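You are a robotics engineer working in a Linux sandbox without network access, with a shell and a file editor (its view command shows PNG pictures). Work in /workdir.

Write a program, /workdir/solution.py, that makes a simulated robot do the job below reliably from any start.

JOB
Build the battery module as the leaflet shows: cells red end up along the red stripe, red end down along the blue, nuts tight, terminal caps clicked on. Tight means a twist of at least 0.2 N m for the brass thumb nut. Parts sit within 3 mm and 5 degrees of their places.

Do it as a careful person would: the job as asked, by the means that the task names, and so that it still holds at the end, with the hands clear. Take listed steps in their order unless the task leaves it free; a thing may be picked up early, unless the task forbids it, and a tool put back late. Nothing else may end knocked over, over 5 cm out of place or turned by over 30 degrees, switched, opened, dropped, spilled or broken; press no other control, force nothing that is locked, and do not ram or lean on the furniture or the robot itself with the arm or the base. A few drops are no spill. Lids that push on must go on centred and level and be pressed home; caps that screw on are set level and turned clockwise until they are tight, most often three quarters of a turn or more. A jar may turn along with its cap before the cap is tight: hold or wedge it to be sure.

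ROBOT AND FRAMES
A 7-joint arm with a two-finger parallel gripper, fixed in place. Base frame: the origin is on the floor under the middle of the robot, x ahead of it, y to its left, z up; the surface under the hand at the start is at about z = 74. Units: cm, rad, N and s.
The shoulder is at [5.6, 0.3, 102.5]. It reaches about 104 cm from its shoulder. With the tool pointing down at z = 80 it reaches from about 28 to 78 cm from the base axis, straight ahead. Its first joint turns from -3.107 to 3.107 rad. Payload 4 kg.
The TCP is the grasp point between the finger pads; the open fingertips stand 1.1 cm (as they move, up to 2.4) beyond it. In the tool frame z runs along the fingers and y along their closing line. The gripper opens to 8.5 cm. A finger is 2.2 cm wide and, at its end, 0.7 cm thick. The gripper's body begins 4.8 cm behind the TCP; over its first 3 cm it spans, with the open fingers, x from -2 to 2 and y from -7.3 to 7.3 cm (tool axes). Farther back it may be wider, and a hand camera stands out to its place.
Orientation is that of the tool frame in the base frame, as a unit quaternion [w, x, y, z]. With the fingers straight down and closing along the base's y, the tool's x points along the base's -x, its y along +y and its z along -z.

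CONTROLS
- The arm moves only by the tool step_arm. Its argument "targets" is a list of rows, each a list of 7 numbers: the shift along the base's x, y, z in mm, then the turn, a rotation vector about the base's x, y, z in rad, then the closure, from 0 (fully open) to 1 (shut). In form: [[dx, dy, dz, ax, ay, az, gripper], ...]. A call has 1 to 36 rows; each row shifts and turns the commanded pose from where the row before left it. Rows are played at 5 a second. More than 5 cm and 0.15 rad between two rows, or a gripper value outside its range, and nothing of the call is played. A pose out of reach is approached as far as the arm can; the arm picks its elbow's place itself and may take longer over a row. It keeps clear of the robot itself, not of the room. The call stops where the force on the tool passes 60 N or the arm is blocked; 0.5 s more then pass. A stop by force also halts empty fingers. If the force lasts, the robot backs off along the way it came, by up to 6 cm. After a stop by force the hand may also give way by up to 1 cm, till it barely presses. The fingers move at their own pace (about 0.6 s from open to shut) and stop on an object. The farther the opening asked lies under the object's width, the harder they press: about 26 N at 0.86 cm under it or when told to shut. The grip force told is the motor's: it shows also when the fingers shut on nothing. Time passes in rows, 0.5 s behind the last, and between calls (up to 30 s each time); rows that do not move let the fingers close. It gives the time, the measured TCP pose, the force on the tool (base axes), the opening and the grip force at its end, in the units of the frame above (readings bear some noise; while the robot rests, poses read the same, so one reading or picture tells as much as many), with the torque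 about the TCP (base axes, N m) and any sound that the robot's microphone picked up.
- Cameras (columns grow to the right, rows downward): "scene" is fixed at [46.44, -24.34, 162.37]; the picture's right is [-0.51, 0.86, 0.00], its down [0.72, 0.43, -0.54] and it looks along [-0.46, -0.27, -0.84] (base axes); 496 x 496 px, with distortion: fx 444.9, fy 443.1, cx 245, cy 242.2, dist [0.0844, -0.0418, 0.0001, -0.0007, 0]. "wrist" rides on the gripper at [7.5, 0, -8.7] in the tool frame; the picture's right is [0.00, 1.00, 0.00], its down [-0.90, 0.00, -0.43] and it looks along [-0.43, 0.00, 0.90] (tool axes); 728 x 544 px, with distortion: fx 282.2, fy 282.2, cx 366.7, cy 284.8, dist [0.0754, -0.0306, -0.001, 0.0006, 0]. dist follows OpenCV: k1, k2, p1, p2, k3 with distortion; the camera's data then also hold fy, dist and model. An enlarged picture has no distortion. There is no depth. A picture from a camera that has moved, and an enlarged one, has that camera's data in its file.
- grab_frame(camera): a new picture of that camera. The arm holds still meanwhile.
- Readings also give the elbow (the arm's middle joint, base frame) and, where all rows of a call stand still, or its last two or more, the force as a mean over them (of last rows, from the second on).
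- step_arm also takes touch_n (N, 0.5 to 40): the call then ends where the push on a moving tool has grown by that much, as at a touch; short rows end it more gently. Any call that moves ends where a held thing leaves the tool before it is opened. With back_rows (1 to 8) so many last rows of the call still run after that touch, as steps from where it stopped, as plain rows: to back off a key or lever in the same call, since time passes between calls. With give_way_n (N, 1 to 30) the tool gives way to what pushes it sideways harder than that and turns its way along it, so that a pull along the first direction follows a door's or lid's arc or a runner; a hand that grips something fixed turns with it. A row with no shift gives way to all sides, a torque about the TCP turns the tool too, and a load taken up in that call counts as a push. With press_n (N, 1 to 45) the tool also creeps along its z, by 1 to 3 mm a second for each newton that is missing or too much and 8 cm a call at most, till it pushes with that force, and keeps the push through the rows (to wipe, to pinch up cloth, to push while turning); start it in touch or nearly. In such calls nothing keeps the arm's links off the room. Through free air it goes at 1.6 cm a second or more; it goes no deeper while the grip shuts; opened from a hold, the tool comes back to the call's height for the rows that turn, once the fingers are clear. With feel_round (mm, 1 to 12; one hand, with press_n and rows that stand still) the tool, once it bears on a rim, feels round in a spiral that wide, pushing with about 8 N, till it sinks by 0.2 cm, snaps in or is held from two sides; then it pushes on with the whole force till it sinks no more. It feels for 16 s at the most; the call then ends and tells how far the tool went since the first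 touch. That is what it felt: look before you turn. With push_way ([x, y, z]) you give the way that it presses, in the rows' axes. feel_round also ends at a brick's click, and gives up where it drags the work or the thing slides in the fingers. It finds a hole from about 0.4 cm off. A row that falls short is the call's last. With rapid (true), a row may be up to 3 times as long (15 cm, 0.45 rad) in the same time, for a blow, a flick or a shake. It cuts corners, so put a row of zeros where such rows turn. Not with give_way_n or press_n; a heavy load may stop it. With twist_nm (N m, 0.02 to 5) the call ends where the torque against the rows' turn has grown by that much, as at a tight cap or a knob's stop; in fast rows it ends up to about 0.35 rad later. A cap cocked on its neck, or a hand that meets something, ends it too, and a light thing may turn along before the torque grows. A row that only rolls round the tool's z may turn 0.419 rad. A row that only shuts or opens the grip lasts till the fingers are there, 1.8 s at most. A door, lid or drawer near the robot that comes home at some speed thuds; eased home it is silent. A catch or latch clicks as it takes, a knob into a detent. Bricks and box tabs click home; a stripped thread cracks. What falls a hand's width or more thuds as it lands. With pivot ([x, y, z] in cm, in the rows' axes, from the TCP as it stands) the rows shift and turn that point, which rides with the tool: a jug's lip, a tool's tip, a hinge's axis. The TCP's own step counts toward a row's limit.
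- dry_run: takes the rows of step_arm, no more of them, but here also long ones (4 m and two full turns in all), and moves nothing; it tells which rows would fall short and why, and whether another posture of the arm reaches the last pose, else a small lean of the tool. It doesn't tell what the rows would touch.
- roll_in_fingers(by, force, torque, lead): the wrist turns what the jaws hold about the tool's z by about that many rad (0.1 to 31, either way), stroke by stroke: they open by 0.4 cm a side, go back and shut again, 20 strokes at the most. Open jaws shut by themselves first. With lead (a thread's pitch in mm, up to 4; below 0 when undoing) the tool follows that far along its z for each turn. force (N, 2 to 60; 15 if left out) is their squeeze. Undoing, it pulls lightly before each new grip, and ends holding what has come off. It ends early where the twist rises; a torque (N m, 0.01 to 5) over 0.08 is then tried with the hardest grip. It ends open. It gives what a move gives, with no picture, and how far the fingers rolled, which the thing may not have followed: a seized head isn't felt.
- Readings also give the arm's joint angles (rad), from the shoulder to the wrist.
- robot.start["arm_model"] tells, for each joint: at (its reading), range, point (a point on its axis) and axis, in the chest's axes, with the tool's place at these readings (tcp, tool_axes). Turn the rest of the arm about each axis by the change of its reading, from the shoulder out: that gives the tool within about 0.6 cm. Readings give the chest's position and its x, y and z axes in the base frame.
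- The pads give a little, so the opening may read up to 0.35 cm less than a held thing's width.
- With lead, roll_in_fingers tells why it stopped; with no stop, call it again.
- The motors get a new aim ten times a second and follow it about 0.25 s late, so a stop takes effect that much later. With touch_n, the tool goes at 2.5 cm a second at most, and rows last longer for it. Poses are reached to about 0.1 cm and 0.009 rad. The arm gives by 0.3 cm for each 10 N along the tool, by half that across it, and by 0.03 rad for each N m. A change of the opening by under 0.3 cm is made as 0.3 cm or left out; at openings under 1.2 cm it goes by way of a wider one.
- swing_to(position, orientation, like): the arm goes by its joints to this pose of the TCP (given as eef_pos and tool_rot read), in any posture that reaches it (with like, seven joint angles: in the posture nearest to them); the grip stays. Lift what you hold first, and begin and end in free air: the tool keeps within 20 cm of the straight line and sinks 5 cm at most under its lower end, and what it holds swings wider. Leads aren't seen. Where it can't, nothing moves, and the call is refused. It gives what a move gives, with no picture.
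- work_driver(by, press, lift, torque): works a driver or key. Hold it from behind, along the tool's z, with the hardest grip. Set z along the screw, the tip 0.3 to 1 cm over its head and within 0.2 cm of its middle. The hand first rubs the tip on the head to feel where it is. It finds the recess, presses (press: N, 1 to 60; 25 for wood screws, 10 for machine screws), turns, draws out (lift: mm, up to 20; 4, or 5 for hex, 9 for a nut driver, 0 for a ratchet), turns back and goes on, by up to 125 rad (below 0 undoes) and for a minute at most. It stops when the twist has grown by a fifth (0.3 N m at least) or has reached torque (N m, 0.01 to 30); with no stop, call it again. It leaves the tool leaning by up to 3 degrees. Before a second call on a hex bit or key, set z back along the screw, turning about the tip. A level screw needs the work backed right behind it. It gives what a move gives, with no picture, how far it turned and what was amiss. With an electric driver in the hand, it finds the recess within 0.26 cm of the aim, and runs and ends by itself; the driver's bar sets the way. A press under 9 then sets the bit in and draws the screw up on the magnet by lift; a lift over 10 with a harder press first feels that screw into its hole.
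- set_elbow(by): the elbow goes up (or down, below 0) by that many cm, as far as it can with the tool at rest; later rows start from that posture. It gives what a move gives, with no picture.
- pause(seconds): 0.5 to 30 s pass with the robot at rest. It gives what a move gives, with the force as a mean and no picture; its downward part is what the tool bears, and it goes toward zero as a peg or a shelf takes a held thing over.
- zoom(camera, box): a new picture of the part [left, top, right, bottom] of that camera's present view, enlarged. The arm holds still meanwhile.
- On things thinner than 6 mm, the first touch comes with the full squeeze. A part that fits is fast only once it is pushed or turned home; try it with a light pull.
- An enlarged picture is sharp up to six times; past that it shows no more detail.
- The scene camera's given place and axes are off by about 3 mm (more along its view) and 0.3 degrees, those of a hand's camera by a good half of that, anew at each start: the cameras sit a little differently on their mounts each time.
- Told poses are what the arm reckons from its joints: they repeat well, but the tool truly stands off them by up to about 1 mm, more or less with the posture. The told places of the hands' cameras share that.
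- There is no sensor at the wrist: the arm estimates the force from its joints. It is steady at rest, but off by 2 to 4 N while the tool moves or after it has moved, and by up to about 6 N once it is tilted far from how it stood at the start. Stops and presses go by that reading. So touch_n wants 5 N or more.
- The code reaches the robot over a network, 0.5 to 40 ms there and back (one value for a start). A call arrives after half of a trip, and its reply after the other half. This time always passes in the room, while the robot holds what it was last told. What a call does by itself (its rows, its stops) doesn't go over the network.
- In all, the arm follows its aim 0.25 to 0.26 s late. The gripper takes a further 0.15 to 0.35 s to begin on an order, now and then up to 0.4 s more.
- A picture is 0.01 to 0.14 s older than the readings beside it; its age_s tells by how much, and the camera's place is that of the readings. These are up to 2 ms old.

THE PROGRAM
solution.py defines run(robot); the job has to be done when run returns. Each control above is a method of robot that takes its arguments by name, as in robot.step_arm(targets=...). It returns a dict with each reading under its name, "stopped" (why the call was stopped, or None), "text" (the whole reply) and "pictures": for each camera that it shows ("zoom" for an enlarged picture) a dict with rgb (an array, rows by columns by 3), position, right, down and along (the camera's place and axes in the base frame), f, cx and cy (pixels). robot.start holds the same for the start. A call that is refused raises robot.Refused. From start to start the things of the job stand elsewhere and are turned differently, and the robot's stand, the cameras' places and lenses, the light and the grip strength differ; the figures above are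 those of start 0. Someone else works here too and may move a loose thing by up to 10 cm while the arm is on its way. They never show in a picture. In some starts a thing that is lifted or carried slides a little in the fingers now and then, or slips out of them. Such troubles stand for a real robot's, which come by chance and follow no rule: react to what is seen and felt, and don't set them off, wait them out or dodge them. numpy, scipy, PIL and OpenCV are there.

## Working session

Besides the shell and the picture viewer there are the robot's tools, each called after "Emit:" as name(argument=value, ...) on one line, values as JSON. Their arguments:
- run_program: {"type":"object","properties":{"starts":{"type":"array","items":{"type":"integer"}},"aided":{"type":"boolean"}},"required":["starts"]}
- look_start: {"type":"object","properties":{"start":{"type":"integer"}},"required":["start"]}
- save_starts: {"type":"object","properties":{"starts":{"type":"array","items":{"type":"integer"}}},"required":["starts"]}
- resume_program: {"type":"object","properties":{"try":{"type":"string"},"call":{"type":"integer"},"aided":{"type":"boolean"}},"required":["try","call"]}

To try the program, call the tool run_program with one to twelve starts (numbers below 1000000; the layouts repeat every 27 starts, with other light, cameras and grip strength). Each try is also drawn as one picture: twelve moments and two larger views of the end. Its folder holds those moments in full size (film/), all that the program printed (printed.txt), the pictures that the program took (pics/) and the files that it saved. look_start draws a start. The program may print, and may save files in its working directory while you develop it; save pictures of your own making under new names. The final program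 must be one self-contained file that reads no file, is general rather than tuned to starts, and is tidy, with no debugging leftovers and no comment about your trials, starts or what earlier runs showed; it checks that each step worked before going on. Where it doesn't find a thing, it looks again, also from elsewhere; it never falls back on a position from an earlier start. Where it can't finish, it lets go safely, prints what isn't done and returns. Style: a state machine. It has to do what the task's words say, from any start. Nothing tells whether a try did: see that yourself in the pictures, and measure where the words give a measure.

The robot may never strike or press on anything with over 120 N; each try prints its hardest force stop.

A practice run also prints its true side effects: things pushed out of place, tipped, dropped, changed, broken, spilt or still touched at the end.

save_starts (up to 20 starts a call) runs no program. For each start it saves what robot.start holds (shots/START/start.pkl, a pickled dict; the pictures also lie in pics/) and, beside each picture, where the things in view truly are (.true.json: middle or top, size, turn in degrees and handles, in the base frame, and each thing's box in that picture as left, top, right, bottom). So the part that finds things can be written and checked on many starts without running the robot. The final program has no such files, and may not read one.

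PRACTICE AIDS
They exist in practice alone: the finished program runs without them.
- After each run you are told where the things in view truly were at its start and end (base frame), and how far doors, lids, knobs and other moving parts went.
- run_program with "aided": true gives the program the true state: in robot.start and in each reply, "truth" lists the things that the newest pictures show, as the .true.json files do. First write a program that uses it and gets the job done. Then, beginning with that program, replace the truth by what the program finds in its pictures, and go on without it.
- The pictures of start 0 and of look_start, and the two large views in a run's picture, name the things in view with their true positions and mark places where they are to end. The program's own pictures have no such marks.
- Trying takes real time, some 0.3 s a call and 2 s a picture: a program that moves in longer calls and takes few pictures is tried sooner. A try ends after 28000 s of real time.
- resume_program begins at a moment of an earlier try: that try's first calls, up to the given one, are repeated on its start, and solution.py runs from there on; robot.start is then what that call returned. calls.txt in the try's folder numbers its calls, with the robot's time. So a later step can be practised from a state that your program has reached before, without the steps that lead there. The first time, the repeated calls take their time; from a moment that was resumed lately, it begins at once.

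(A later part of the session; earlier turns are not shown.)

```bash
cd /workdir && cat src/10_core.py src/50_arm.py
```

```text
"""Builds the battery module of the leaflet with one arm and its cameras.

Lengths are in cm, angles in rad, forces in N. A pose is a 4x4 matrix.

Parts are found by their colours and measured by fitting their edges. Each one is
taken with a grip that suits both its present and its final place, measured again
in the fingers, lowered by touch and checked in a picture.
"""
import functools
import itertools
import re
from dataclasses import dataclass, field, replace

import cv2
import numpy as np
from scipy.optimize import least_squares
from scipy.spatial import ConvexHull
from scipy.spatial.transform import Rotation

UP = np.array([0.0, 0.0, 1.0])
TABLE = 74.0


# ---------------------------------------------------------------- poses and solids

def turn(vector):
    return Rotation.from_rotvec(vector).as_matrix()


def turn_vector(matrix):
    return Rotation.from_matrix(matrix).as_rotvec()


def pose(place=(0, 0, 0), axes=None):
    result = np.eye(4)
    result[:3, 3] = place
    if axes is not None:
        result[:3, :3] = axes
    return result


def at(x=0.0, y=0.0, z=0.0, yaw=0.0):
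    return pose((x, y, z), turn(UP * yaw))


def about_x(angle):
    return pose(axes=turn([angle, 0, 0]))


def about_y(angle):
    return pose(axes=turn([0, angle, 0]))


def inverse(T):
    return pose(-T[:3, :3].T @ T[:3, 3], T[:3, :3].T)


def carry(T, points):
    return np.asarray(points) @ T[:3, :3].T + T[:3, 3]


def shifted(T, shift):
    return pose(T[:3, 3] + shift, T[:3, :3])


def yaw_of(T):
    return np.arctan2(T[1, 0], T[0, 0])


def wrap(angle):
    return (angle + np.pi) % (2 * np.pi) - np.pi


def unit(vectors):
    vectors = np.asarray(vectors, float)
    return vectors / np.maximum(np.linalg.norm(vectors, axis=-1, keepdims=True), 1e-9)


def distance(a, b):
    return float(np.linalg.norm(np.subtract(a, b)))


def angle_between(a, b):
    return float(np.arccos(np.clip(unit(a) @ unit(b), -1, 1)))


def lean_between(A, B):
    """Angle by which two poses are turned against each other."""
    return float(np.linalg.norm(turn_vector(B[:3, :3] @ A[:3, :3].T)))


def blend(A, B, share):
    """The pose at this share of the way from A to B."""
    spin = turn_vector(B[:3, :3] @ A[:3, :3].T)
    return pose(A[:3, 3] + share * (B[:3, 3] - A[:3, 3]), turn(share * spin) @ A[:3, :3])


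def shortest_turn(a, b):
    """Rotation vector that takes direction a to direction b."""
    return unit(np.cross(a, b)) * angle_between(a, b)


def ramp(values, zero, one):
    return np.clip((values - zero) / (one - zero), 0, 1)


class Solids:
    """A set of boxes and cylinders (round about their own z)."""

    def __init__(self, poses=(), halves=(), rounds=()):
        self.poses = np.reshape(poses, (-1, 4, 4)).astype(float)
        self.halves = np.reshape(halves, (-1, 3)).astype(float)
        self.rounds = np.array(rounds, bool)

    def __add__(self, other):
        return Solids(np.concatenate([self.poses, other.poses]),
                      np.concatenate([self.halves, other.halves]),
                      np.concatenate([self.rounds, other.rounds]))

    def __iter__(self):
        return zip(self.poses, self.halves, self.rounds)

    @staticmethod
    def box(low, high, is_round=False):
        return Solids(pose(np.add(low, high) / 2), np.abs(np.subtract(high, low)) / 2, [is_round])

    def moved(self, T):
        return Solids(T @ self.poses, self.halves, self.rounds)

    def hulls(self, grow=0.0):
        """Corner points of each solid."""
        angles = np.arange(12) * np.pi / 6
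        disc = [(np.cos(a), np.sin(a), z) for a in angles for z in (-1, 1)]
        cube = list(itertools.product((-1, 1), repeat=3))
        return [carry(T, np.array(disc if is_round else cube) * (half + grow)) for T, half, is_round in self]

    def skin(self, pitch):
        """Points spread over the surfaces."""
        points = []
        for T, half, is_round in self:
            axes = [np.linspace(-1, 1, int(np.ceil(2 * h / pitch)) + 1) for h in half]
            grid = np.stack(np.meshgrid(*axes), -1).reshape(-1, 3)
            grid = grid[np.abs(grid).max(1) > 0.999]
            if is_round:
                grid[:, :2] /= np.maximum(1, np.linalg.norm(grid[:, :2], axis=1, keepdims=True))
            points.append(carry(T, grid * half))
        return np.concatenate(points)

    def gap(self, points, limit=5.0):
        """Distance of each point from the nearest solid (negative inside), up to limit."""
        flat = np.reshape(points, (-1, 3))
        low, high = flat.min(0) - limit, flat.max(0) + limit
        gaps = np.full(len(flat), limit)
        for T, half, is_round in self:
            extent = np.abs(T[:3, :3]) @ half
            if np.any(T[:3, 3] + extent < low) or np.any(T[:3, 3] - extent > high):
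                continue
            local = np.abs((flat - T[:3, 3]) @ T[:3, :3])
            if is_round:
                out = np.c_[np.hypot(local[:, 0], local[:, 1]) - half[0], local[:, 2] - half[2]]
            else:
                out = local - half
            gaps = np.minimum(gaps, np.linalg.norm(np.maximum(out, 0), axis=1) + np.minimum(out.max(1), 0))
        return gaps.reshape(np.shape(points)[:-1])

    def crossed(self, starts, ends, grow=-0.03):
        """Which of the segments pass through a solid."""
        starts, ends = np.broadcast_arrays(starts, ends)
        hit = np.zeros(len(starts), bool)
        for T, half, is_round in self:
            half = np.maximum(half + grow, 0.01)
            origin = (starts - T[:3, 3]) @ T[:3, :3]
            way = (ends - starts) @ T[:3, :3]
            way[np.abs(way) < 1e-9] = 1e-9
            near, far = (-half * np.sign(way) - origin) / way, (half * np.sign(way) - origin) / way
            enter, leave = np.maximum(near.max(1), 0), np.minimum(far.min(1), 1)
            if is_round:
                speed = (way[:, :2] ** 2).sum(1)
                closest = -(origin[:, :2] * way[:, :2]).sum(1) / speed
                along = np.clip(closest, enter, np.maximum(enter, leave))
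                inside = ((origin[:, :2] + along[:, None] * way[:, :2]) ** 2).sum(1) < half[0] ** 2
                hit |= (enter < leave) & inside
            else:
                hit |= enter < leave
        return hit


# ---------------------------------------------------------------- the hand's body

FULL_OPENING = 8.52
CAMERA = (7.5, 0.0, -8.7)


def tip_depth(opening):
    """How far the fingertips stand beyond the TCP."""
    return 2.45 - 0.0237 * (opening - 1) ** 2


def finger_solids(opening):
    tip, inner = tip_depth(opening), opening / 2
    solids = Solids()
    for side in (1, -1):
        solids += Solids.box((-1.1, side * inner, tip - 0.7), (1.1, side * (inner + 0.7), tip))
        solids += Solids.box((-1.1, side * inner, tip - 4.2), (1.1, side * (inner + 1.35), tip - 0.7))
    return solids


def knuckle_solids(opening):
    tip, inner = tip_depth(opening), opening / 2
    solids = Solids.box((-2.0, -min(inner + 5.6, 7.3), -8.0), (2.0, min(inner + 5.6, 7.3), -4.8))
    for side in (1, -1):
        solids += Solids.box((-1.9, side * max(inner - 1.0, 0), -4.8),
                             (1.9, side * min(inner + 3.6, 7.3), tip - 4.0))
    return solids


def hand_in_sight(opening):
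    """The parts of the hand that the wrist camera sees."""
    tip, inner = tip_depth(opening), opening / 2
    solids = finger_solids(opening) + palm_solids() + Solids.box((-2.0, -4.0, -9.0), (2.0, 4.0, -5.5))
    for side in (1, -1):
        solids += Solids.box((-1.4, side * (inner + 0.1), -5.5), (1.4, side * min(inner + 3.2, 7.3), tip - 4.7))
        solids += Solids.box((-1.9, side * min(inner + 0.1, 2.6), -9.0), (1.9, side * min(inner + 4.1, 7.6), -4.8))
    return solids


def palm_solids():
    return Solids.box((-3.8, -4.3, -14.0), (3.8, 4.3, -7.8))


def wrist_solids():
    return (Solids.box((3.8, -2.6, -12.5), (10.3, 2.6, -8.0))
            + Solids.box((3.5, -4.7, -18.0), (8.6, 4.7, -13.5))
            + Solids.box((-6.1, -2.6, -12.5), (-3.5, 2.6, -8.0))
            + Solids.box((-4.7, -4.7, -35.0), (4.7, 4.7, -14.0), True))


# ---------------------------------------------------------------- the arm

UPPER_ARM, FOREARM, HAND_LENGTH = 42.07, 31.44, 30.95
STRETCH = 72.0              # farthest distance of the wrist from the shoulder that is used
SAFE_HEIGHT = 11.5          # above all the parts


class Setback(Exception):
    """A step has not gone as planned."""


def pointing_down(yaw, tilt=0.0, roll=0.0):
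    """Tool axes with the camera's side toward yaw; tilt lifts that side, roll lifts one finger."""
    return (at(yaw=yaw) @ about_x(np.pi) @ about_y(tilt) @ about_x(roll))[:3, :3]


def polar(reach, bearing, z):
    return np.array([SHOULDER[0] + reach * np.cos(bearing), SHOULDER[1] + reach * np.sin(bearing), z])


def wrist_of(T):
    return T[:3, 3] - HAND_LENGTH * T[:3, 2]


def strain(T, stretch=STRETCH):
    """How awkward a tool pose is for the arm with its elbow up; infinite where it can't be taken."""
    span = wrist_of(T) - SHOULDER
    length = np.linalg.norm(span)
    if not 24 < length <= stretch or np.hypot(span[0], span[1]) < 20:
        return np.inf
    left = unit(np.cross(UP, span))
    droop = np.arccos((length ** 2 + FOREARM ** 2 - UPPER_ARM ** 2) / (2 * length * FOREARM))
    forearm = turn(left * droop) @ span / length
    hinge = unit(np.cross(forearm, T[:3, 2]))
    bend = angle_between(forearm, T[:3, 2])
    twist = angle_between(-hinge, T[:3, 1])
    margins = np.array([bend - 0.2, 1.99 - bend, hinge @ left + 0.3, 2.75 - twist])
    if margins.min() < 0:
        return np.inf
    return 0.05 * twist ** 2 + 0.15 * max(0.0, length - 70) ** 2 + 20 * (np.maximum(0.2 - margins, 0) ** 2).sum()


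def within_reach(T):
    """The pose, drawn toward the robot as far as needed."""
    span = wrist_of(T) - SHOULDER
    flat = np.hypot(span[0], span[1])
    excess = max(0.0, flat - np.sqrt(max((STRETCH - 0.02) ** 2 - span[2] ** 2, 400)))
    return shifted(T, -excess * span * (1, 1, 0) / flat)


def arm_coordinates(T):
    """Reach, bearing, height, lean (2) and yaw; the last three are relative to the bearing."""
    bearing = bearing_of(T[:3, 3])
    axes = turn(-bearing * UP) @ T[:3, :3]
    lean = shortest_turn(-UP, axes[:, 2])
    return np.array([reach_of(T[:3, 3]), bearing, T[2, 3], lean[0], lean[1], yaw_of(turn(-lean) @ axes)])


def arm_pose(coordinates):
    reach, bearing, z, lean_x, lean_y, yaw = coordinates
    return pose(polar(reach, bearing, z), turn(bearing * UP) @ turn([lean_x, lean_y, 0]) @ pointing_down(yaw))


def sweep(start, end, pace=4.0):
    """Poses from start (left out) to end on an arc round the robot, easing in and out."""
    a, b = arm_coordinates(start), arm_coordinates(end)
    change = b - a
    length = np.linalg.norm(change[:3] * (1, max(a[0], b[0]), 1))
    angle = abs(change[1] + change[5]) + np.hypot(change[3], change[4]) + abs(change[1]) * np.hypot(a[3], a[4])
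    count = int(np.ceil(1.3 * max(length / pace, angle / 0.135, 0.1)))
    share = np.arange(1, count + 1) / count
    share -= 0.3 * np.sin(2 * np.pi * share) / (2 * np.pi)
    return [within_reach(arm_pose(a + s * change)) for s in share[:-1]] + [end]


def line(start, end, pace=3.0):
    """Poses from start (left out) to end on a straight line."""
    count = int(np.ceil(max(distance(start[:3, 3], end[:3, 3]) / pace, lean_between(start, end) / 0.13, 0.1)))
    return [blend(start, end, share) for share in np.arange(1, count + 1) / count]


class Arm:
    """The readings scatter a little, so moves are reckoned from the aim: the pose that the arm was sent to."""

    def __init__(self, robot):
        self.robot = robot
        self.reading = robot.start
        self.aim = self.pose
        self.closure = float(np.clip(1 - self.opening / FULL_OPENING, 0, 1))
        self.wound = False          # whether the wrist and the elbow may have left their usual posture

    @property
    def pose(self):
        w, x, y, z = self.reading['tool_rot']
        return pose(self.reading['eef_pos'], Rotation.from_quat([x, y, z, w]).as_matrix())

    @property
    def opening(self):
        return float(self.reading['grip_width'])

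    @property
    def text(self):
        return self.reading['text'].lower()

    @property
    def snapped(self):
        return re.search(r'heard:.*(snap|click)', self.text) is not None

    def solids(self):
        return hand_in_sight(self.opening).moved(self.pose)

    def note(self, reading):
        """Takes in the reply to a move whose end the robot chose."""
        self.reading = reading
        self.aim = self.pose

    def ask_opening(self, opening):
        """Sets the opening for the moves that follow."""
        self.closure = float(np.clip(1 - opening / FULL_OPENING, 0, 1))

    def play(self, poses, **options):
        """Moves through the poses. Returns why the arm stopped early, or None."""
        stations = [self.aim]
        for goal in poses:
            stations += line(stations[-1], goal, 4.8)
        for first in range(0, len(stations) - 1, 36):
            batch = stations[first:first + 37]
            rows = [np.r_[10 * (b[:3, 3] - a[:3, 3]), turn_vector(b[:3, :3] @ a[:3, :3].T), self.closure].tolist()
                    for a, b in zip(batch, batch[1:])]
            self.reading, self.aim = self.robot.step_arm(targets=rows, **options), batch[-1]
            if self.reading['stopped'] or options.keys() - {'touch_n'}:
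                self.aim = self.pose
            if self.reading['stopped']:
                return self.reading['stopped']
        return None

    def follow(self, poses, tolerance=0.2):
        """Moves through free air, and takes out what the arm then stands off the last pose."""
        goal = poses[-1]
        for _ in range(4):
            stop = self.play(poses)
            if stop:
                raise Setback(stop)
            self.aim = blend(self.aim, self.pose, 0.5 if distance(goal[:3, 3], self.pose[:3, 3]) < 0.25 else 1.0)
            miss, lean = distance(self.aim[:3, 3], goal[:3, 3]), lean_between(self.aim, goal)
            if miss < tolerance and lean < 0.003 + 0.03 * tolerance:
                return
            poses = [goal]
        if miss > 1.5 or lean > 0.15:
            self.wound = True
            raise Setback('the arm does not get there')

    def go(self, goal, tolerance=0.2, pace=3.0):
        """Moves through free air in a straight line."""
        self.follow(line(self.aim, goal, pace), tolerance)

    def feel(self, goal, force, pace=0.5, **options):
        """Moves in a line until the goal or a touch. Tells whether it touched."""
        stop = self.play(line(self.aim, goal, pace), touch_n=force, **options)
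        if stop and 'force' not in stop:
            raise Setback(stop)
        return bool(stop)

    def resists_pull(self):
        """Whether the held part is fast when it is pulled lightly."""
        return self.feel(shifted(self.aim, UP * 1.2), 8, pace=0.1)

    def feel_round(self, force):
        """Feels in a spiral for the hole under the held part, and presses it in."""
        self.play([self.aim], press_n=force, feel_round=3, push_way=[0, 0, -1])

    def grip(self, opening):
        self.ask_opening(opening)
        self.play([self.aim] * 2)

    def roll(self, angle, force, **options):
        """Turns a nut down its thread, stroke by stroke. Returns how far the fingers rolled."""
        self.note(self.robot.roll_in_fingers(by=float(angle), force=force, lead=1.0, **options))
        self.ask_opening(self.opening)
        self.wound = True
        return float(re.search(r'fingers rolled: (\S+)', self.text).group(1))

    def twist_reached(self, asked):
        """The twist at which the last roll has stopped; 0 if it has not."""
        short_of_it = re.search(r'at about ([\d.]+) n m', self.text)
        return asked if 'torque asked' in self.text else float(short_of_it.group(1)) if short_of_it else 0.0

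    def unwind(self):
        """Turns the wrist toward the middle of its range and lifts the elbow. The TCP stays where it is."""
        twist = self.reading['joint angles'][6]
        self.play([self.aim @ at(yaw=share * (twist - np.clip(twist, -1.2, 1.2))) for share in (0.5, 1.0)])
        self.note(self.robot.set_elbow(by=30))
        self.wound = False

    def swing(self, bearing):
        """Goes by the joints to a pose high over the table, in the usual posture with the elbow up."""
        self.wound = False
        x, y, z, w = map(float, Rotation.from_matrix(pointing_down(bearing, 0.45)).as_quat())
        self.note(self.robot.swing_to(position=polar(44, bearing, TABLE + 34).tolist(), orientation=[w, x, y, z],
                                      like=[float(bearing), 0.1, 0, 1.4, 0, 1.9, 0]))


class Eye:
    """The camera on the wrist."""

    def __init__(self, robot, arm):
        self.robot, self.arm = robot, arm
        self.lens = robot.start['pictures']['wrist']
        view = View(self.lens)
        self.mount = inverse(arm.pose) @ view.told
        self.correction, self.balance = np.eye(4), view.colours['balance']

    def wide(self):
        picture = self.robot.grab_frame(camera='wrist')['pictures']['wrist']
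        view = View(picture, self.correction, self.arm.solids(), self.balance)
        self.balance = view.colours['balance']
        return view

    def close_up(self, points):
        """An enlarged picture of the points' surroundings."""
        lens, size = self.lens, np.array(self.lens['rgb'].shape[1::-1], float)
        local = carry(inverse(self.arm.pose @ self.mount @ self.correction), points)
        flat = local[:, :2] / np.maximum(local[:, 2:], 1.0)
        stretch = 1 + lens['dist'][0] * np.minimum((flat ** 2).sum(1, keepdims=True), 1.0)
        pixels = np.clip(lens['f'] * flat * stretch + (lens['cx'], lens['cy']), 0, size)
        low, high = pixels.min(0), pixels.max(0)
        half = size / 2 * np.clip(((high - low) / size).max() + 0.03, 0.36, 0.9)
        middle = np.clip((low + high) / 2, half, size - half)
        box = [int(round(value)) for value in (*(middle - half), *(middle + half))]
        picture = self.robot.zoom(camera='wrist', box=box)['pictures']['zoom']
        return View(picture, self.correction, self.arm.solids(), self.balance)
```

```bash
cd /workdir && cp solution.py out/final_042.py && tail -5 solution.py && md5sum solution.py
```

```text
        print('The module is built.')


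def run(robot):
    Job(robot).run()
72a495643174e52639dcfe69e06656e0  solution.py
```

Emit:
run_program(starts=[478,479,480,481,482,483,484,485,486,487,488,489])

```text
start 478: the program ran to its end; ended at 1014 s after 399 calls; force stops 0; side effects: none; picture: runs/042_start478/film.png
truly, at the start (base frame, cm): module base middle [66.0, -6.1, 79.0], turned -2.0 degrees; cooling plate middle [45.5, 9.0, 75.3], turned 121.0 degrees; upper cell frame middle [43.7, -12.9, 75.6], turned -88.0 degrees; clamp plate middle [71.7, -30.3, 75.6], turned -91.0 degrees; round battery cell middle [65.6, 19.2, 77.6], turned -64.0 degrees; round battery cell middle [67.2, 16.0, 77.6], turned -64.0 degrees; round battery cell middle [68.8, 12.7, 77.6], turned -64.0 degrees; round battery cell middle [55.0, 6.6, 77.2], turned 150.0 degrees; round battery cell middle [69.9, 21.3, 77.6], turned -64.0 degrees; round battery cell middle [71.5, 18.1, 77.6], turned -64.0 degrees; round battery cell middle [73.1, 14.8, 77.6], turned -64.0 degrees; round battery cell middle [74.7, 11.6, 77.6], turned -64.0 degrees; nickel bus bar middle [49.8, -26.6, 75.3], turned 154.0 degrees; copper bus bar middle [51.8, -43.8, 75.3], turned 140.0 degrees; red terminal cap middle [51.4, -20.4, 74.8], turned -119.0 degrees; black terminal cap middle [46.3, -32.7, 74.8], turned -10.0 degrees
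truly, at the end (base frame, cm): module base middle [66.0, -6.1, 79.0], turned -2.0 degrees; upper cell frame middle [66.0, -6.1, 82.6], turned 178.0 degrees; clamp plate middle [66.0, -6.1, 82.7], turned -2.0 degrees; round battery cell middle [62.2, -4.1, 78.7], turned -32.0 degrees; round battery cell middle [70.0, -4.4, 78.7], turned 32.0 degrees; round battery cell middle [64.8, -4.2, 78.7], turned -32.0 degrees; round battery cell middle [67.4, -4.3, 78.7], turned -17.0 degrees; copper bus bar middle [66.1, -4.3, 83.3], turned -2.0 degrees; red terminal cap middle [68.5, -8.0, 84.4], turned -45.0 degrees; black terminal cap middle [63.5, -4.2, 84.3], turned -13.0 degrees; brass thumb nut middle [73.6, -6.4, 83.8], turned -76.0 degrees; brass thumb nut middle [58.4, -5.8, 83.8], turned 101.0 degrees; graded cell holder middle [70.1, 15.4, 75.2], turned -64.0 degrees; battery module leaflet middle [90.7, -16.4, 87.3], turned -84.0 degrees; plate rest middle [66.7, -30.3, 74.6], turned -91.0 degrees
The module is built.

start 479: the program ran to its end; ended at 1053 s after 417 calls; force stops 0; side effects: none; picture: runs/042_start479/film.png
truly, at the start (base frame, cm): module base middle [66.9, -3.3, 79.0], turned -99.0 degrees; cooling plate middle [46.2, 11.7, 75.3], turned -88.0 degrees; upper cell frame middle [60.3, -35.5, 76.8], turned -99.0 degrees; clamp plate middle [70.9, -33.8, 75.6], turned -87.0 degrees; round battery cell middle [62.1, 26.1, 77.6], turned -86.0 degrees; round battery cell middle [62.3, 22.5, 77.6], turned -86.0 degrees; round battery cell middle [62.6, 18.9, 77.6], turned -86.0 degrees; round battery cell middle [46.4, 3.4, 77.2], turned -20.0 degrees; round battery cell middle [66.8, 26.4, 77.6], turned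 -86.0 degrees; round battery cell middle [67.1, 22.8, 77.6], turned -86.0 degrees; round battery cell middle [67.3, 19.2, 77.6], turned -86.0 degrees; round battery cell middle [67.6, 15.7, 77.6], turned -86.0 degrees; nickel bus bar middle [48.3, -30.9, 75.3], turned -59.0 degrees; copper bus bar middle [39.1, -18.9, 75.3], turned 106.0 degrees; red terminal cap middle [57.2, -11.2, 74.8], turned -51.0 degrees; black terminal cap middle [51.1, -10.5, 74.8], turned -89.0 degrees
truly, at the end (base frame, cm): module base middle [66.9, -3.3, 79.0], turned -99.0 degrees; upper cell frame middle [66.9, -3.3, 82.6], turned -99.0 degrees; clamp plate middle [66.9, -3.2, 82.7], turned 81.0 degrees; round battery cell middle [65.3, -1.7, 78.7], turned -99.0 degrees; round battery cell middle [65.7, 0.9, 78.7], turned -84.0 degrees; round battery cell middle [68.5, -4.8, 78.7], turned -69.0 degrees; round battery cell middle [69.3, 0.3, 78.7], turned -62.0 degrees; round battery cell middle [68.9, -2.3, 78.7], turned -99.0 degrees; round battery cell middle [65.0, -4.3, 78.7], turned -39.0 degrees; round battery cell middle [64.6, -6.9, 78.7], turned -99.0 degrees; round battery cell middle [68.1, -7.4, 78.7], turned -100.0 degrees; nickel bus bar middle [65.2, -3.0, 83.3], turned -99.0 degrees; copper bus bar middle [68.7, -3.6, 83.3], turned -99.0 degrees; red terminal cap middle [64.8, -5.6, 84.4], turned 0.0 degrees; black terminal cap middle [69.1, -1.0, 84.3], turned -97.0 degrees; brass thumb nut middle [65.8, -10.8, 83.8], turned -103.0 degrees
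The module is built.

start 480: the program ran to its end; ended at 1095 s after 435 calls; force stops 0; side effects: none; picture: runs/042_start480/film.png
truly, at the start (base frame, cm): module base middle [4.3, -67.1, 79.0], turned -86.0 degrees; cooling plate middle [18.8, -69.6, 75.3], turned -152.0 degrees; upper cell frame middle [-18.3, -57.3, 76.3], turned -52.0 degrees; clamp plate middle [-19.6, -71.2, 75.6], turned 176.0 degrees; round battery cell middle [41.0, -62.8, 77.6], turned 161.0 degrees; round battery cell middle [37.6, -61.6, 77.6], turned 161.0 degrees; round battery cell middle [34.2, -60.4, 77.6], turned 161.0 degrees; round battery cell middle [14.5, -57.4, 77.2], turned -21.0 degrees; round battery cell middle [39.4, -67.3, 77.6], turned 161.0 degrees; round battery cell middle [36.0, -66.1, 77.6], turned 161.0 degrees; round battery cell middle [32.6, -64.9, 77.6], turned 161.0 degrees; round battery cell middle [29.2, -63.7, 77.6], turned 161.0 degrees; nickel bus bar middle [14.1, -44.3, 75.3], turned 78.0 degrees; copper bus bar middle [6.0, -36.6, 75.3], turned -92.0 degrees; red terminal cap middle [-5.5, -42.6, 74.8], turned -60.0 degrees; black terminal cap middle [7.2, -51.5, 74.8], turned -171.0 degrees
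truly, at the end (base frame, cm): module base middle [0.4, -61.2, 79.0], turned -86.0 degrees; upper cell frame middle [0.4, -61.2, 82.6], turned -86.0 degrees; clamp plate middle [0.4, -61.2, 82.7], turned -86.0 degrees; round battery cell middle [-1.3, -62.7, 78.7], turned 139.0 degrees; round battery cell middle [-1.5, -60.1, 78.7], turned 124.0 degrees; round battery cell middle [-1.2, -65.2, 78.7], turned 138.0 degrees; round battery cell middle [-1.7, -57.5, 78.7], turned 94.0 degrees; nickel bus bar middle [-1.5, -61.4, 83.3], turned -86.0 degrees; copper bus bar middle [2.2, -61.1, 83.3], turned -86.0 degrees; red terminal cap middle [-1.3, -64.0, 84.4], turned -41.0 degrees; black terminal cap middle [2.0, -58.5, 84.3], turned -122.0 degrees; brass thumb nut middle [-0.1, -53.6, 83.8], turned -168.0 degrees; brass thumb nut middle [0.9, -68.8, 83.8], turned -151.0 degrees; plate rest middle [-19.2, -66.3, 74.6], turned 176.0 degrees; battery module leaflet middle [16.4, -89.4, 87.3], turned -178.0 degrees; graded cell holder middle [35.1, -63.2, 75.2], turned 161.0 degrees
The module is built.

start 481: the program ran to its end; ended at 1029 s after 415 calls; force stops 0; side effects: none; picture: runs/042_start481/film.png
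truly, at the start (base frame, cm): module base middle [35.7, -2.4, 79.0], turned 90.0 degrees; cooling plate middle [72.3, 8.0, 75.3], turned 125.0 degrees; upper cell frame middle [65.4, -22.7, 76.8], turned -87.0 degrees; clamp plate middle [74.9, -22.1, 75.6], turned -87.0 degrees; round battery cell middle [59.0, 28.4, 77.6], turned -115.0 degrees; round battery cell middle [57.5, 25.1, 77.6], turned -115.0 degrees; round battery cell middle [56.0, 21.9, 77.6], turned -115.0 degrees; round battery cell middle [46.9, 17.9, 77.2], turned -99.0 degrees; round battery cell middle [63.3, 26.4, 77.6], turned -115.0 degrees; round battery cell middle [61.8, 23.1, 77.6], turned -115.0 degrees; round battery cell middle [60.3, 19.9, 77.6], turned -115.0 degrees; round battery cell middle [58.8, 16.6, 77.6], turned -115.0 degrees; nickel bus bar middle [64.6, -7.6, 75.3], turned -2.0 degrees; copper bus bar middle [53.1, -14.2, 75.3], turned 89.0 degrees; red terminal cap middle [67.3, -3.4, 74.8], turned -57.0 degrees; black terminal cap middle [47.7, -8.3, 74.8], turned -100.0 degrees
truly, at the end (base frame, cm): module base middle [35.6, -2.4, 79.0], turned 90.0 degrees; upper cell frame middle [35.7, -2.4, 82.6], turned -90.0 degrees; clamp plate middle [35.7, -2.4, 82.7], turned -90.0 degrees; round battery cell middle [37.4, -6.3, 78.7], turned 180.0 degrees; round battery cell middle [33.9, -1.1, 78.7], turned -120.0 degrees; round battery cell middle [33.8, -6.3, 78.7], turned 51.0 degrees; round battery cell middle [33.8, -3.7, 78.7], turned -120.0 degrees; round battery cell middle [33.9, 1.5, 78.7], turned -105.0 degrees; copper bus bar middle [33.9, -2.4, 83.3], turned 90.0 degrees; red terminal cap middle [37.5, 0.2, 84.4], turned 30.0 degrees; black terminal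 cap middle [33.9, -5.0, 84.3], turned -118.0 degrees; brass thumb nut middle [35.6, -10.0, 83.8], turned 85.0 degrees; brass thumb nut middle [35.7, 5.2, 83.8], turned 26.0 degrees; graded cell holder middle [58.9, 22.5, 75.2], turned -115.0 degrees
The module is built.

start 482: the program ran to its end; ended at 1082 s after 425 calls; force stops 0; side effects: none; picture: runs/042_start482/film.png
truly, at the start (base frame, cm): module base middle [55.1, -47.1, 79.0], turned -46.0 degrees; cooling plate middle [77.4, -28.6, 75.3], turned 144.0 degrees; upper cell frame middle [40.8, -57.2, 76.8], turned -133.0 degrees; clamp plate middle [47.8, -63.7, 75.6], turned -133.0 degrees; round battery cell middle [65.8, -11.7, 77.6], turned -127.0 degrees; round battery cell middle [63.7, -14.5, 77.6], turned -127.0 degrees; round battery cell middle [61.5, -17.4, 77.6], turned -127.0 degrees; round battery cell middle [40.8, -29.9, 77.2], turned -83.0 degrees; round battery cell middle [69.6, -14.5, 77.6], turned -127.0 degrees; round battery cell middle [67.5, -17.4, 77.6], turned -127.0 degrees; round battery cell middle [65.3, -20.3, 77.6], turned -127.0 degrees; round battery cell middle [63.2, -23.2, 77.6], turned -127.0 degrees; nickel bus bar middle [27.9, -41.6, 75.3], turned -113.0 degrees; copper bus bar middle [33.5, -51.3, 75.3], turned -144.0 degrees; red terminal cap middle [58.6, -36.6, 74.8], turned -153.0 degrees; black terminal cap middle [16.4, -49.0, 74.8], turned -17.0 degrees
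truly, at the end (base frame, cm): module base middle [52.6, -40.8, 79.0], turned -47.0 degrees; upper cell frame middle [52.6, -40.8, 82.6], turned -46.0 degrees; clamp plate middle [52.5, -40.8, 82.7], turned -47.0 degrees; round battery cell middle [53.0, -38.6, 78.7], turned 163.0 degrees; round battery cell middle [56.6, -42.4, 78.7], turned 61.0 degrees; round battery cell middle [54.8, -40.5, 78.7], turned 163.0 degrees; round battery cell middle [51.2, -36.7, 78.7], turned 133.0 degrees; copper bus bar middle [53.8, -39.6, 83.3], turned -47.0 degrees; red terminal cap middle [53.0, -44.0, 84.4], turned -65.0 degrees; black terminal cap middle [52.1, -37.7, 84.3], turned -10.0 degrees; brass thumb nut middle [57.8, -46.4, 83.8], turned -136.0 degrees; brass thumb nut middle [47.4, -35.3, 83.8], turned -148.0 degrees; graded cell holder middle [64.5, -17.4, 75.2], turned -127.0 degrees; plate rest middle [44.1, -60.3, 74.6], turned -133.0 degrees; battery module leaflet middle [75.3, -61.1, 87.3], turned -131.0 degrees
The module is built.

start 483: the program ran to its end; ended at 1141 s after 454 calls; force stops 0; side effects: none; picture: runs/042_start483/film.png
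truly, at the start (base frame, cm): module base middle [47.2, -55.6, 79.0], turned -63.0 degrees; cooling plate middle [67.9, -39.5, 75.3], turned 32.0 degrees; upper cell frame middle [21.3, -71.2, 76.6], turned -128.0 degrees; clamp plate middle [35.2, -72.6, 75.6], turned -133.0 degrees; round battery cell middle [61.2, -20.6, 77.6], turned -140.0 degrees; round battery cell middle [58.5, -22.9, 77.6], turned -140.0 degrees; round battery cell middle [55.7, -25.2, 77.6], turned -140.0 degrees; round battery cell middle [56.6, -41.0, 77.2], turned -152.0 degrees; round battery cell middle [64.3, -24.3, 77.6], turned -140.0 degrees; round battery cell middle [61.5, -26.6, 77.6], turned -140.0 degrees; round battery cell middle [58.8, -28.9, 77.6], turned -140.0 degrees; round battery cell middle [56.0, -31.2, 77.6], turned -140.0 degrees; nickel bus bar middle [10.7, -47.3, 75.3], turned 138.0 degrees; copper bus bar middle [27.7, -34.4, 75.3], turned 110.0 degrees; red terminal cap middle [21.7, -41.6, 74.8], turned 107.0 degrees; black terminal cap middle [28.5, -49.2, 74.8], turned -89.0 degrees
truly, at the end (base frame, cm): module base middle [41.0, -50.7, 79.0], turned -62.0 degrees; cooling plate middle [41.0, -50.7, 78.9], turned -62.0 degrees; upper cell frame middle [41.0, -50.7, 82.6], turned -62.0 degrees; clamp plate middle [41.0, -50.7, 82.7], turned -62.0 degrees; round battery cell middle [37.6, -48.1, 78.7], turned 119.0 degrees; round battery cell middle [38.8, -50.4, 78.7], turned -151.0 degrees; round battery cell middle [40.1, -52.7, 78.7], turned 118.0 degrees; round battery cell middle [41.3, -54.9, 78.7], turned -137.0 degrees; nickel bus bar middle [39.4, -51.5, 83.3], turned -62.0 degrees; copper bus bar middle [42.6, -49.8, 83.3], turned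 -62.0 degrees; red terminal cap middle [40.7, -53.8, 84.4], turned 163.0 degrees; black terminal cap middle [41.4, -47.5, 84.3], turned -27.0 degrees; brass thumb nut middle [44.6, -57.4, 83.8], turned -47.0 degrees; brass thumb nut middle [37.5, -44.0, 83.8], turned -128.0 degrees; plate rest middle [31.5, -69.2, 74.6], turned -133.0 degrees; graded cell holder middle [58.6, -25.9, 75.2], turned -140.0 degrees
Setback in take: stopped in row 3: the held thing left the tool; the commanded pose is now the measured one
The module is built.

start 484: the program ran to its end; ended at 1077 s after 406 calls; force stops 0; side effects: none; picture: runs/042_start484/film.png
truly, at the start (base frame, cm): module base middle [66.3, -4.7, 79.0], turned -158.0 degrees; cooling plate middle [49.9, 19.9, 75.3], turned 109.0 degrees; upper cell frame middle [61.5, -27.2, 76.8], turned -99.0 degrees; clamp plate middle [70.9, -28.7, 75.6], turned -99.0 degrees; round battery cell middle [65.0, 22.8, 77.6], turned -120.0 degrees; round battery cell middle [63.2, 19.7, 77.6], turned -120.0 degrees; round battery cell middle [61.4, 16.6, 77.6], turned -120.0 degrees; round battery cell middle [59.6, 13.5, 77.6], turned -120.0 degrees; round battery cell middle [69.2, 20.4, 77.6], turned -120.0 degrees; round battery cell middle [67.3, 17.3, 77.6], turned -120.0 degrees; round battery cell middle [65.5, 14.2, 77.6], turned -120.0 degrees; round battery cell middle [63.7, 11.1, 77.6], turned -120.0 degrees; nickel bus bar middle [40.9, -22.2, 75.3], turned 53.0 degrees; copper bus bar middle [45.4, 4.0, 75.3], turned -39.0 degrees; red terminal cap middle [44.7, -8.2, 74.8], turned -95.0 degrees; black terminal cap middle [53.4, -37.1, 74.8], turned -6.0 degrees
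truly, at the end (base frame, cm): module base middle [66.3, -4.7, 79.0], turned -158.0 degrees; upper cell frame middle [66.3, -4.7, 82.6], turned -158.0 degrees; clamp plate middle [66.3, -4.6, 82.7], turned -158.0 degrees; round battery cell middle [68.1, -5.9, 78.7], turned -128.0 degrees; round battery cell middle [63.3, -7.8, 78.7], turned -128.0 degrees; round battery cell middle [70.5, -4.9, 78.7], turned 134.0 degrees; round battery cell middle [65.7, -6.9, 78.7], turned -127.0 degrees; nickel bus bar middle [65.6, -3.0, 83.3], turned -158.0 degrees; copper bus bar middle [66.9, -6.3, 83.3], turned -158.0 degrees; red terminal cap middle [63.2, -4.0, 84.4], turned -28.0 degrees; black terminal cap middle [69.3, -5.4, 84.3], turned -1.0 degrees; brass thumb nut middle [73.3, -1.8, 83.8], turned -51.0 degrees; brass thumb nut middle [59.2, -7.5, 83.8], turned -40.0 degrees; battery module leaflet middle [90.1, -1.8, 87.3], turned -90.0 degrees; graded cell holder middle [64.4, 17.0, 75.2], turned -120.0 degrees; plate rest middle [66.0, -27.9, 74.6], turned -99.0 degrees
The module is built.

start 485: the program ran to its end; ended at 1850 s after 685 calls; force stops 0; side effects: none; picture: runs/042_start485/film.png
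truly, at the start (base frame, cm): module base middle [55.8, -50.3, 79.0], turned -121.0 degrees; cooling plate middle [32.5, -36.8, 75.3], turned -159.0 degrees; upper cell frame middle [39.7, -65.7, 76.8], turned 68.0 degrees; clamp plate middle [46.4, -73.2, 75.6], turned -128.0 degrees; round battery cell middle [67.5, -25.9, 77.6], turned -123.0 degrees; round battery cell middle [65.6, -29.0, 77.6], turned -123.0 degrees; round battery cell middle [63.6, -32.0, 77.6], turned -123.0 degrees; round battery cell middle [61.7, -35.0, 77.6], turned -123.0 degrees; round battery cell middle [71.5, -28.5, 77.6], turned -123.0 degrees; round battery cell middle [69.6, -31.6, 77.6], turned -123.0 degrees; round battery cell middle [67.7, -34.6, 77.6], turned -123.0 degrees; round battery cell middle [65.7, -37.6, 77.6], turned -123.0 degrees; nickel bus bar middle [37.9, -53.0, 75.3], turned 35.0 degrees; copper bus bar middle [24.7, -64.7, 75.3], turned -148.0 degrees; red terminal cap middle [23.5, -43.9, 74.8], turned 82.0 degrees; black terminal cap middle [46.6, -44.8, 74.8], turned -155.0 degrees
truly, at the end (base frame, cm): module base middle [51.7, -46.7, 79.0], turned -139.0 degrees; upper cell frame middle [51.7, -46.7, 82.6], turned 41.0 degrees; clamp plate middle [46.4, -73.2, 75.6], turned -128.0 degrees; round battery cell middle [49.5, -46.2, 78.7], turned -139.0 degrees; round battery cell middle [51.5, -44.5, 78.7], turned -109.0 degrees; round battery cell middle [47.6, -47.9, 78.7], turned -109.0 degrees; round battery cell middle [53.4, -42.8, 78.7], turned -79.0 degrees; nickel bus bar middle [48.8, -18.0, 74.6], turned 52.0 degrees; red terminal cap middle [23.5, -43.9, 74.8], turned 82.0 degrees; black terminal cap middle [18.0, -55.1, 74.8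], turned -149.0 degrees; brass thumb nut middle [40.0, -30.0, 74.7], turned 176.0 degrees; brass thumb nut middle [37.6, -42.8, 74.7], turned -98.0 degrees; graded cell holder middle [66.6, -31.8, 75.2], turned -123.0 degrees
Setback in take: stopped in row 3: the held thing left the tool; the commanded pose is now the measured one
Setback in bring: stopped in row 5: the held thing left the tool; the commanded pose is now the measured one
Setback in drag: no grip was found for the nickel bus bar
Setback in take: the fingers closed to 0.2 cm, not on the part
Setback in take: the fingers met something on the way down
Setback in take: the fingers met something on the way down
Setback in set_down: stopped in row 5: the held thing left the tool; the commanded pose is now the measured one
Setback in set_down: the part has turned in the fingers
Not done: nickel bus bar, clamp plate, first nut, second nut, tightening of the second nut, tightening of the first nut, red cap, black cap

start 486: the program ran to its end; ended at 1277 s after 511 calls; force stops 0; side effects: none; picture: runs/042_start486/film.png
truly, at the start (base frame, cm): module base middle [4.5, -67.5, 79.0], turned 171.0 degrees; cooling plate middle [6.6, -32.9, 75.3], turned 136.0 degrees; upper cell frame middle [-28.4, -57.6, 76.6], turned 14.0 degrees; clamp plate middle [-22.8, -67.8, 75.6], turned -170.0 degrees; round battery cell middle [32.5, -59.8, 77.6], turned -163.0 degrees; round battery cell middle [29.1, -60.8, 77.6], turned -163.0 degrees; round battery cell middle [25.7, -61.9, 77.6], turned -163.0 degrees; round battery cell middle [20.0, -48.4, 77.2], turned -67.0 degrees; round battery cell middle [33.9, -64.4, 77.6], turned -163.0 degrees; round battery cell middle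 [30.5, -65.4, 77.6], turned -163.0 degrees; round battery cell middle [27.0, -66.5, 77.6], turned -163.0 degrees; round battery cell middle [23.6, -67.5, 77.6], turned -163.0 degrees; nickel bus bar middle [-1.5, -41.9, 75.3], turned 6.0 degrees; copper bus bar middle [-12.9, -54.7, 75.3], turned -89.0 degrees; red terminal cap middle [-15.7, -29.3, 74.8], turned 151.0 degrees; black terminal cap middle [7.9, -51.7, 74.8], turned 145.0 degrees
truly, at the end (base frame, cm): module base middle [4.8, -65.7, 79.0], turned 179.0 degrees; upper cell frame middle [4.8, -65.8, 82.6], turned -1.0 degrees; clamp plate middle [4.9, -65.7, 82.7], turned -1.0 degrees; round battery cell middle [0.9, -63.9, 78.7], turned 178.0 degrees; round battery cell middle [3.5, -63.9, 78.7], turned -122.0 degrees; round battery cell middle [0.9, -67.5, 78.7], turned -152.0 degrees; round battery cell middle [8.7, -67.6, 78.7], turned -126.0 degrees; round battery cell middle [6.1, -67.6, 78.7], turned -30.0 degrees; round battery cell middle [8.8, -64.0, 78.7], turned -136.0 degrees; round battery cell middle [6.1, -64.0, 78.7], turned -150.0 degrees; round battery cell middle [3.5, -67.5, 78.7], turned -169.0 degrees; nickel bus bar middle [4.9, -64.0, 83.3], turned 179.0 degrees; copper bus bar middle [4.8, -67.5, 83.3], turned 179.0 degrees; red terminal cap middle [2.3, -63.9, 84.4], turned -136.0 degrees; black terminal cap middle [7.4, -67.6, 84.3], turned 128.0 degrees; brass thumb nut middle [-2.8, -65.6, 83.8], turned 110.0 degrees
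Setback in take: stopped in row 5: the held thing left the tool; the commanded pose is now the measured one
Setback in set_down: stopped in row 19: the held thing left the tool; the commanded pose is now the measured one
Setback in set_down: stopped in row 5: the held thing left the tool; the commanded pose is now the measured one
Setback in take: stopped in row 5: the held thing left the tool; the commanded pose is now the measured one
Setback in take: stopped in row 5: the held thing left the tool; the commanded pose is now the measured one
Setback in take: stopped in row 3: the held thing left the tool; the commanded pose is now the measured one
The module is built.

start 487: the program ran to its end; ended at 1010 s after 412 calls; force stops 0; side effects: none; picture: runs/042_start487/film.png
truly, at the start (base frame, cm): module base middle [63.0, -4.3, 79.0], turned -86.0 degrees; cooling plate middle [49.1, 7.6, 75.3], turned 74.0 degrees; upper cell frame middle [44.0, -29.5, 75.6], turned -96.0 degrees; clamp plate middle [75.1, -30.7, 75.6], turned -102.0 degrees; round battery cell middle [60.9, 21.4, 77.6], turned -98.0 degrees; round battery cell middle [60.4, 17.8, 77.6], turned -98.0 degrees; round battery cell middle [59.9, 14.3, 77.6], turned -98.0 degrees; round battery cell middle [46.8, -6.3, 77.2], turned -51.0 degrees; round battery cell middle [65.6, 20.7, 77.6], turned -98.0 degrees; round battery cell middle [65.1, 17.2, 77.6], turned -98.0 degrees; round battery cell middle [64.6, 13.6, 77.6], turned -98.0 degrees; round battery cell middle [64.1, 10.0, 77.6], turned -98.0 degrees; nickel bus bar middle [56.9, -30.5, 75.3], turned -100.0 degrees; copper bus bar middle [74.1, -9.7, 75.3], turned 74.0 degrees; red terminal cap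 middle [57.7, -20.9, 74.8], turned 175.0 degrees; black terminal cap middle [49.5, -16.0, 74.8], turned -107.0 degrees
truly, at the end (base frame, cm): module base middle [63.0, -4.3, 79.0], turned -86.0 degrees; upper cell frame middle [63.0, -4.2, 82.6], turned -86.0 degrees; clamp plate middle [63.0, -4.2, 82.7], turned -86.0 degrees; round battery cell middle [61.4, -8.2, 78.7], turned -147.0 degrees; round battery cell middle [61.3, -5.7, 78.7], turned -101.0 degrees; round battery cell middle [64.9, -5.4, 78.7], turned -116.0 degrees; round battery cell middle [65.0, -8.1, 78.7], turned -33.0 degrees; round battery cell middle [64.7, -2.8, 78.7], turned -116.0 degrees; round battery cell middle [61.1, -3.1, 78.7], turned -147.0 degrees; round battery cell middle [60.9, -0.5, 78.7], turned -86.0 degrees; round battery cell middle [64.5, -0.2, 78.7], turned -101.0 degrees; nickel bus bar middle [61.2, -4.4, 83.3], turned -86.0 degrees; copper bus bar middle [64.8, -4.1, 83.3], turned -86.0 degrees; red terminal cap middle [61.4, -6.9, 84.4], turned -92.0 degrees; black terminal cap middle [64.6, -1.5, 84.3], turned -87.0 degrees; brass thumb nut middle [63.5, -11.9, 83.8], turned -162.0 degrees
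The module is built.

start 488: the program ran to its end; ended at 1095 s after 441 calls; force stops 0; side effects: none; picture: runs/042_start488/film.png
truly, at the start (base frame, cm): module base middle [45.2, -59.0, 79.0], turned 153.0 degrees; cooling plate middle [62.1, -39.8, 75.3], turned -14.0 degrees; upper cell frame middle [30.0, -70.1, 76.8], turned -143.0 degrees; clamp plate middle [35.7, -77.7, 75.6], turned -143.0 degrees; round battery cell middle [55.5, -21.6, 77.6], turned -116.0 degrees; round battery cell middle [53.9, -24.9, 77.6], turned -116.0 degrees; round battery cell middle [52.4, -28.1, 77.6], turned -116.0 degrees; round battery cell middle [28.2, -39.7, 77.2], turned 66.0 degrees; round battery cell middle [59.8, -23.7, 77.6], turned -116.0 degrees; round battery cell middle [58.3, -27.0, 77.6], turned -116.0 degrees; round battery cell middle [56.7, -30.2, 77.6], turned -116.0 degrees; round battery cell middle [55.2, -33.5, 77.6], turned -116.0 degrees; nickel bus bar middle [21.9, -33.9, 75.3], turned 173.0 degrees; copper bus bar middle [24.5, -58.3, 75.3], turned -152.0 degrees; red terminal cap middle [11.4, -73.7, 74.8], turned -152.0 degrees; black terminal cap middle [33.1, -45.9, 74.8], turned -116.0 degrees
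truly, at the end (base frame, cm): module base middle [46.1, -47.9, 79.0], turned 153.0 degrees; upper cell frame middle [46.1, -47.9, 82.6], turned 153.0 degrees; clamp plate middle [46.1, -47.9, 82.7], turned -27.0 degrees; round battery cell middle [44.1, -48.9, 78.7], turned -57.0 degrees; round battery cell middle [48.7, -51.3, 78.7], turned 176.0 degrees; round battery cell middle [46.4, -50.1, 78.7], turned -177.0 degrees; round battery cell middle [41.8, -47.7, 78.7], turned -43.0 degrees; nickel bus bar middle [46.9, -46.3, 83.3], turned 153.0 degrees; copper bus bar middle [45.3, -49.5, 83.3], turned 153.0 degrees; red terminal cap middle [44.6, -45.1, 84.4], turned -108.0 degrees; black terminal cap middle [47.6, -50.7, 84.3], turned -143.0 degrees; brass thumb nut middle [52.8, -51.4, 83.8], turned -155.0 degrees; brass thumb nut middle [39.3, -44.4, 83.8], turned 84.0 degrees; battery module leaflet middle [66.0, -71.6, 87.3], turned -133.0 degrees; graded cell holder middle [55.3, -27.5, 75.2], turned -116.0 degrees; plate rest middle [32.6, -73.6, 74.6], turned -143.0 degrees
The module is built.

start 489: the program ran to its end; ended at 1121 s after 417 calls; force stops 0; side effects: none; picture: runs/042_start489/film.png
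truly, at the start (base frame, cm): module base middle [48.4, -46.5, 79.0], turned 42.0 degrees; cooling plate middle [58.0, -50.6, 75.3], turned 35.0 degrees; upper cell frame middle [11.0, -51.8, 75.6], turned -46.0 degrees; clamp plate middle [32.8, -73.7, 75.6], turned -143.0 degrees; round battery cell middle [69.3, -27.3, 77.6], turned -121.0 degrees; round battery cell middle [67.5, -30.4, 77.6], turned -121.0 degrees; round battery cell middle [65.6, -33.5, 77.6], turned -121.0 degrees; round battery cell middle [46.8, -26.3, 77.2], turned -150.0 degrees; round battery cell middle [73.4, -29.7, 77.6], turned -121.0 degrees; round battery cell middle [71.6, -32.8, 77.6], turned -121.0 degrees; round battery cell middle [69.8, -35.9, 77.6], turned -121.0 degrees; round battery cell middle [68.0, -39.0, 77.6], turned -121.0 degrees; nickel bus bar middle [25.2, -36.8, 75.3], turned 49.0 degrees; copper bus bar middle [28.0, -44.5, 75.3], turned 35.0 degrees; red terminal cap middle [34.8, -46.4, 74.8], turned 60.0 degrees; black terminal cap middle [40.4, -42.5, 74.8], turned -79.0 degrees
truly, at the end (base frame, cm): module base middle [48.5, -46.5, 79.0], turned 42.0 degrees; upper cell frame middle [48.4, -46.5, 82.6], turned -138.0 degrees; clamp plate middle [48.4, -46.5, 82.7], turned 42.0 degrees; round battery cell middle [46.8, -50.5, 78.7], turned -125.0 degrees; round battery cell middle [48.7, -48.7, 78.7], turned -79.0 degrees; round battery cell middle [44.4, -47.8, 78.7], turned -108.0 degrees; round battery cell middle [50.2, -42.6, 78.7], turned -40.0 degrees; round battery cell middle [48.2, -44.3, 78.7], turned -94.0 degrees; round battery cell middle [46.3, -46.0, 78.7], turned -93.0 degrees; copper bus bar middle [47.2, -45.2, 83.3], turned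 42.0 degrees; red terminal cap middle [51.6, -46.2, 84.4], turned -160.0 degrees; black terminal cap middle [45.3, -47.0, 84.3], turned -37.0 degrees; brass thumb nut middle [54.1, -41.4, 83.8], turned 82.0 degrees; brass thumb nut middle [42.8, -51.5, 83.8], turned 14.0 degrees; battery module leaflet middle [71.3, -62.7, 87.3], turned -130.0 degrees; graded cell holder middle [68.6, -33.2, 75.2], turned -121.0 degrees
The module is built.
```

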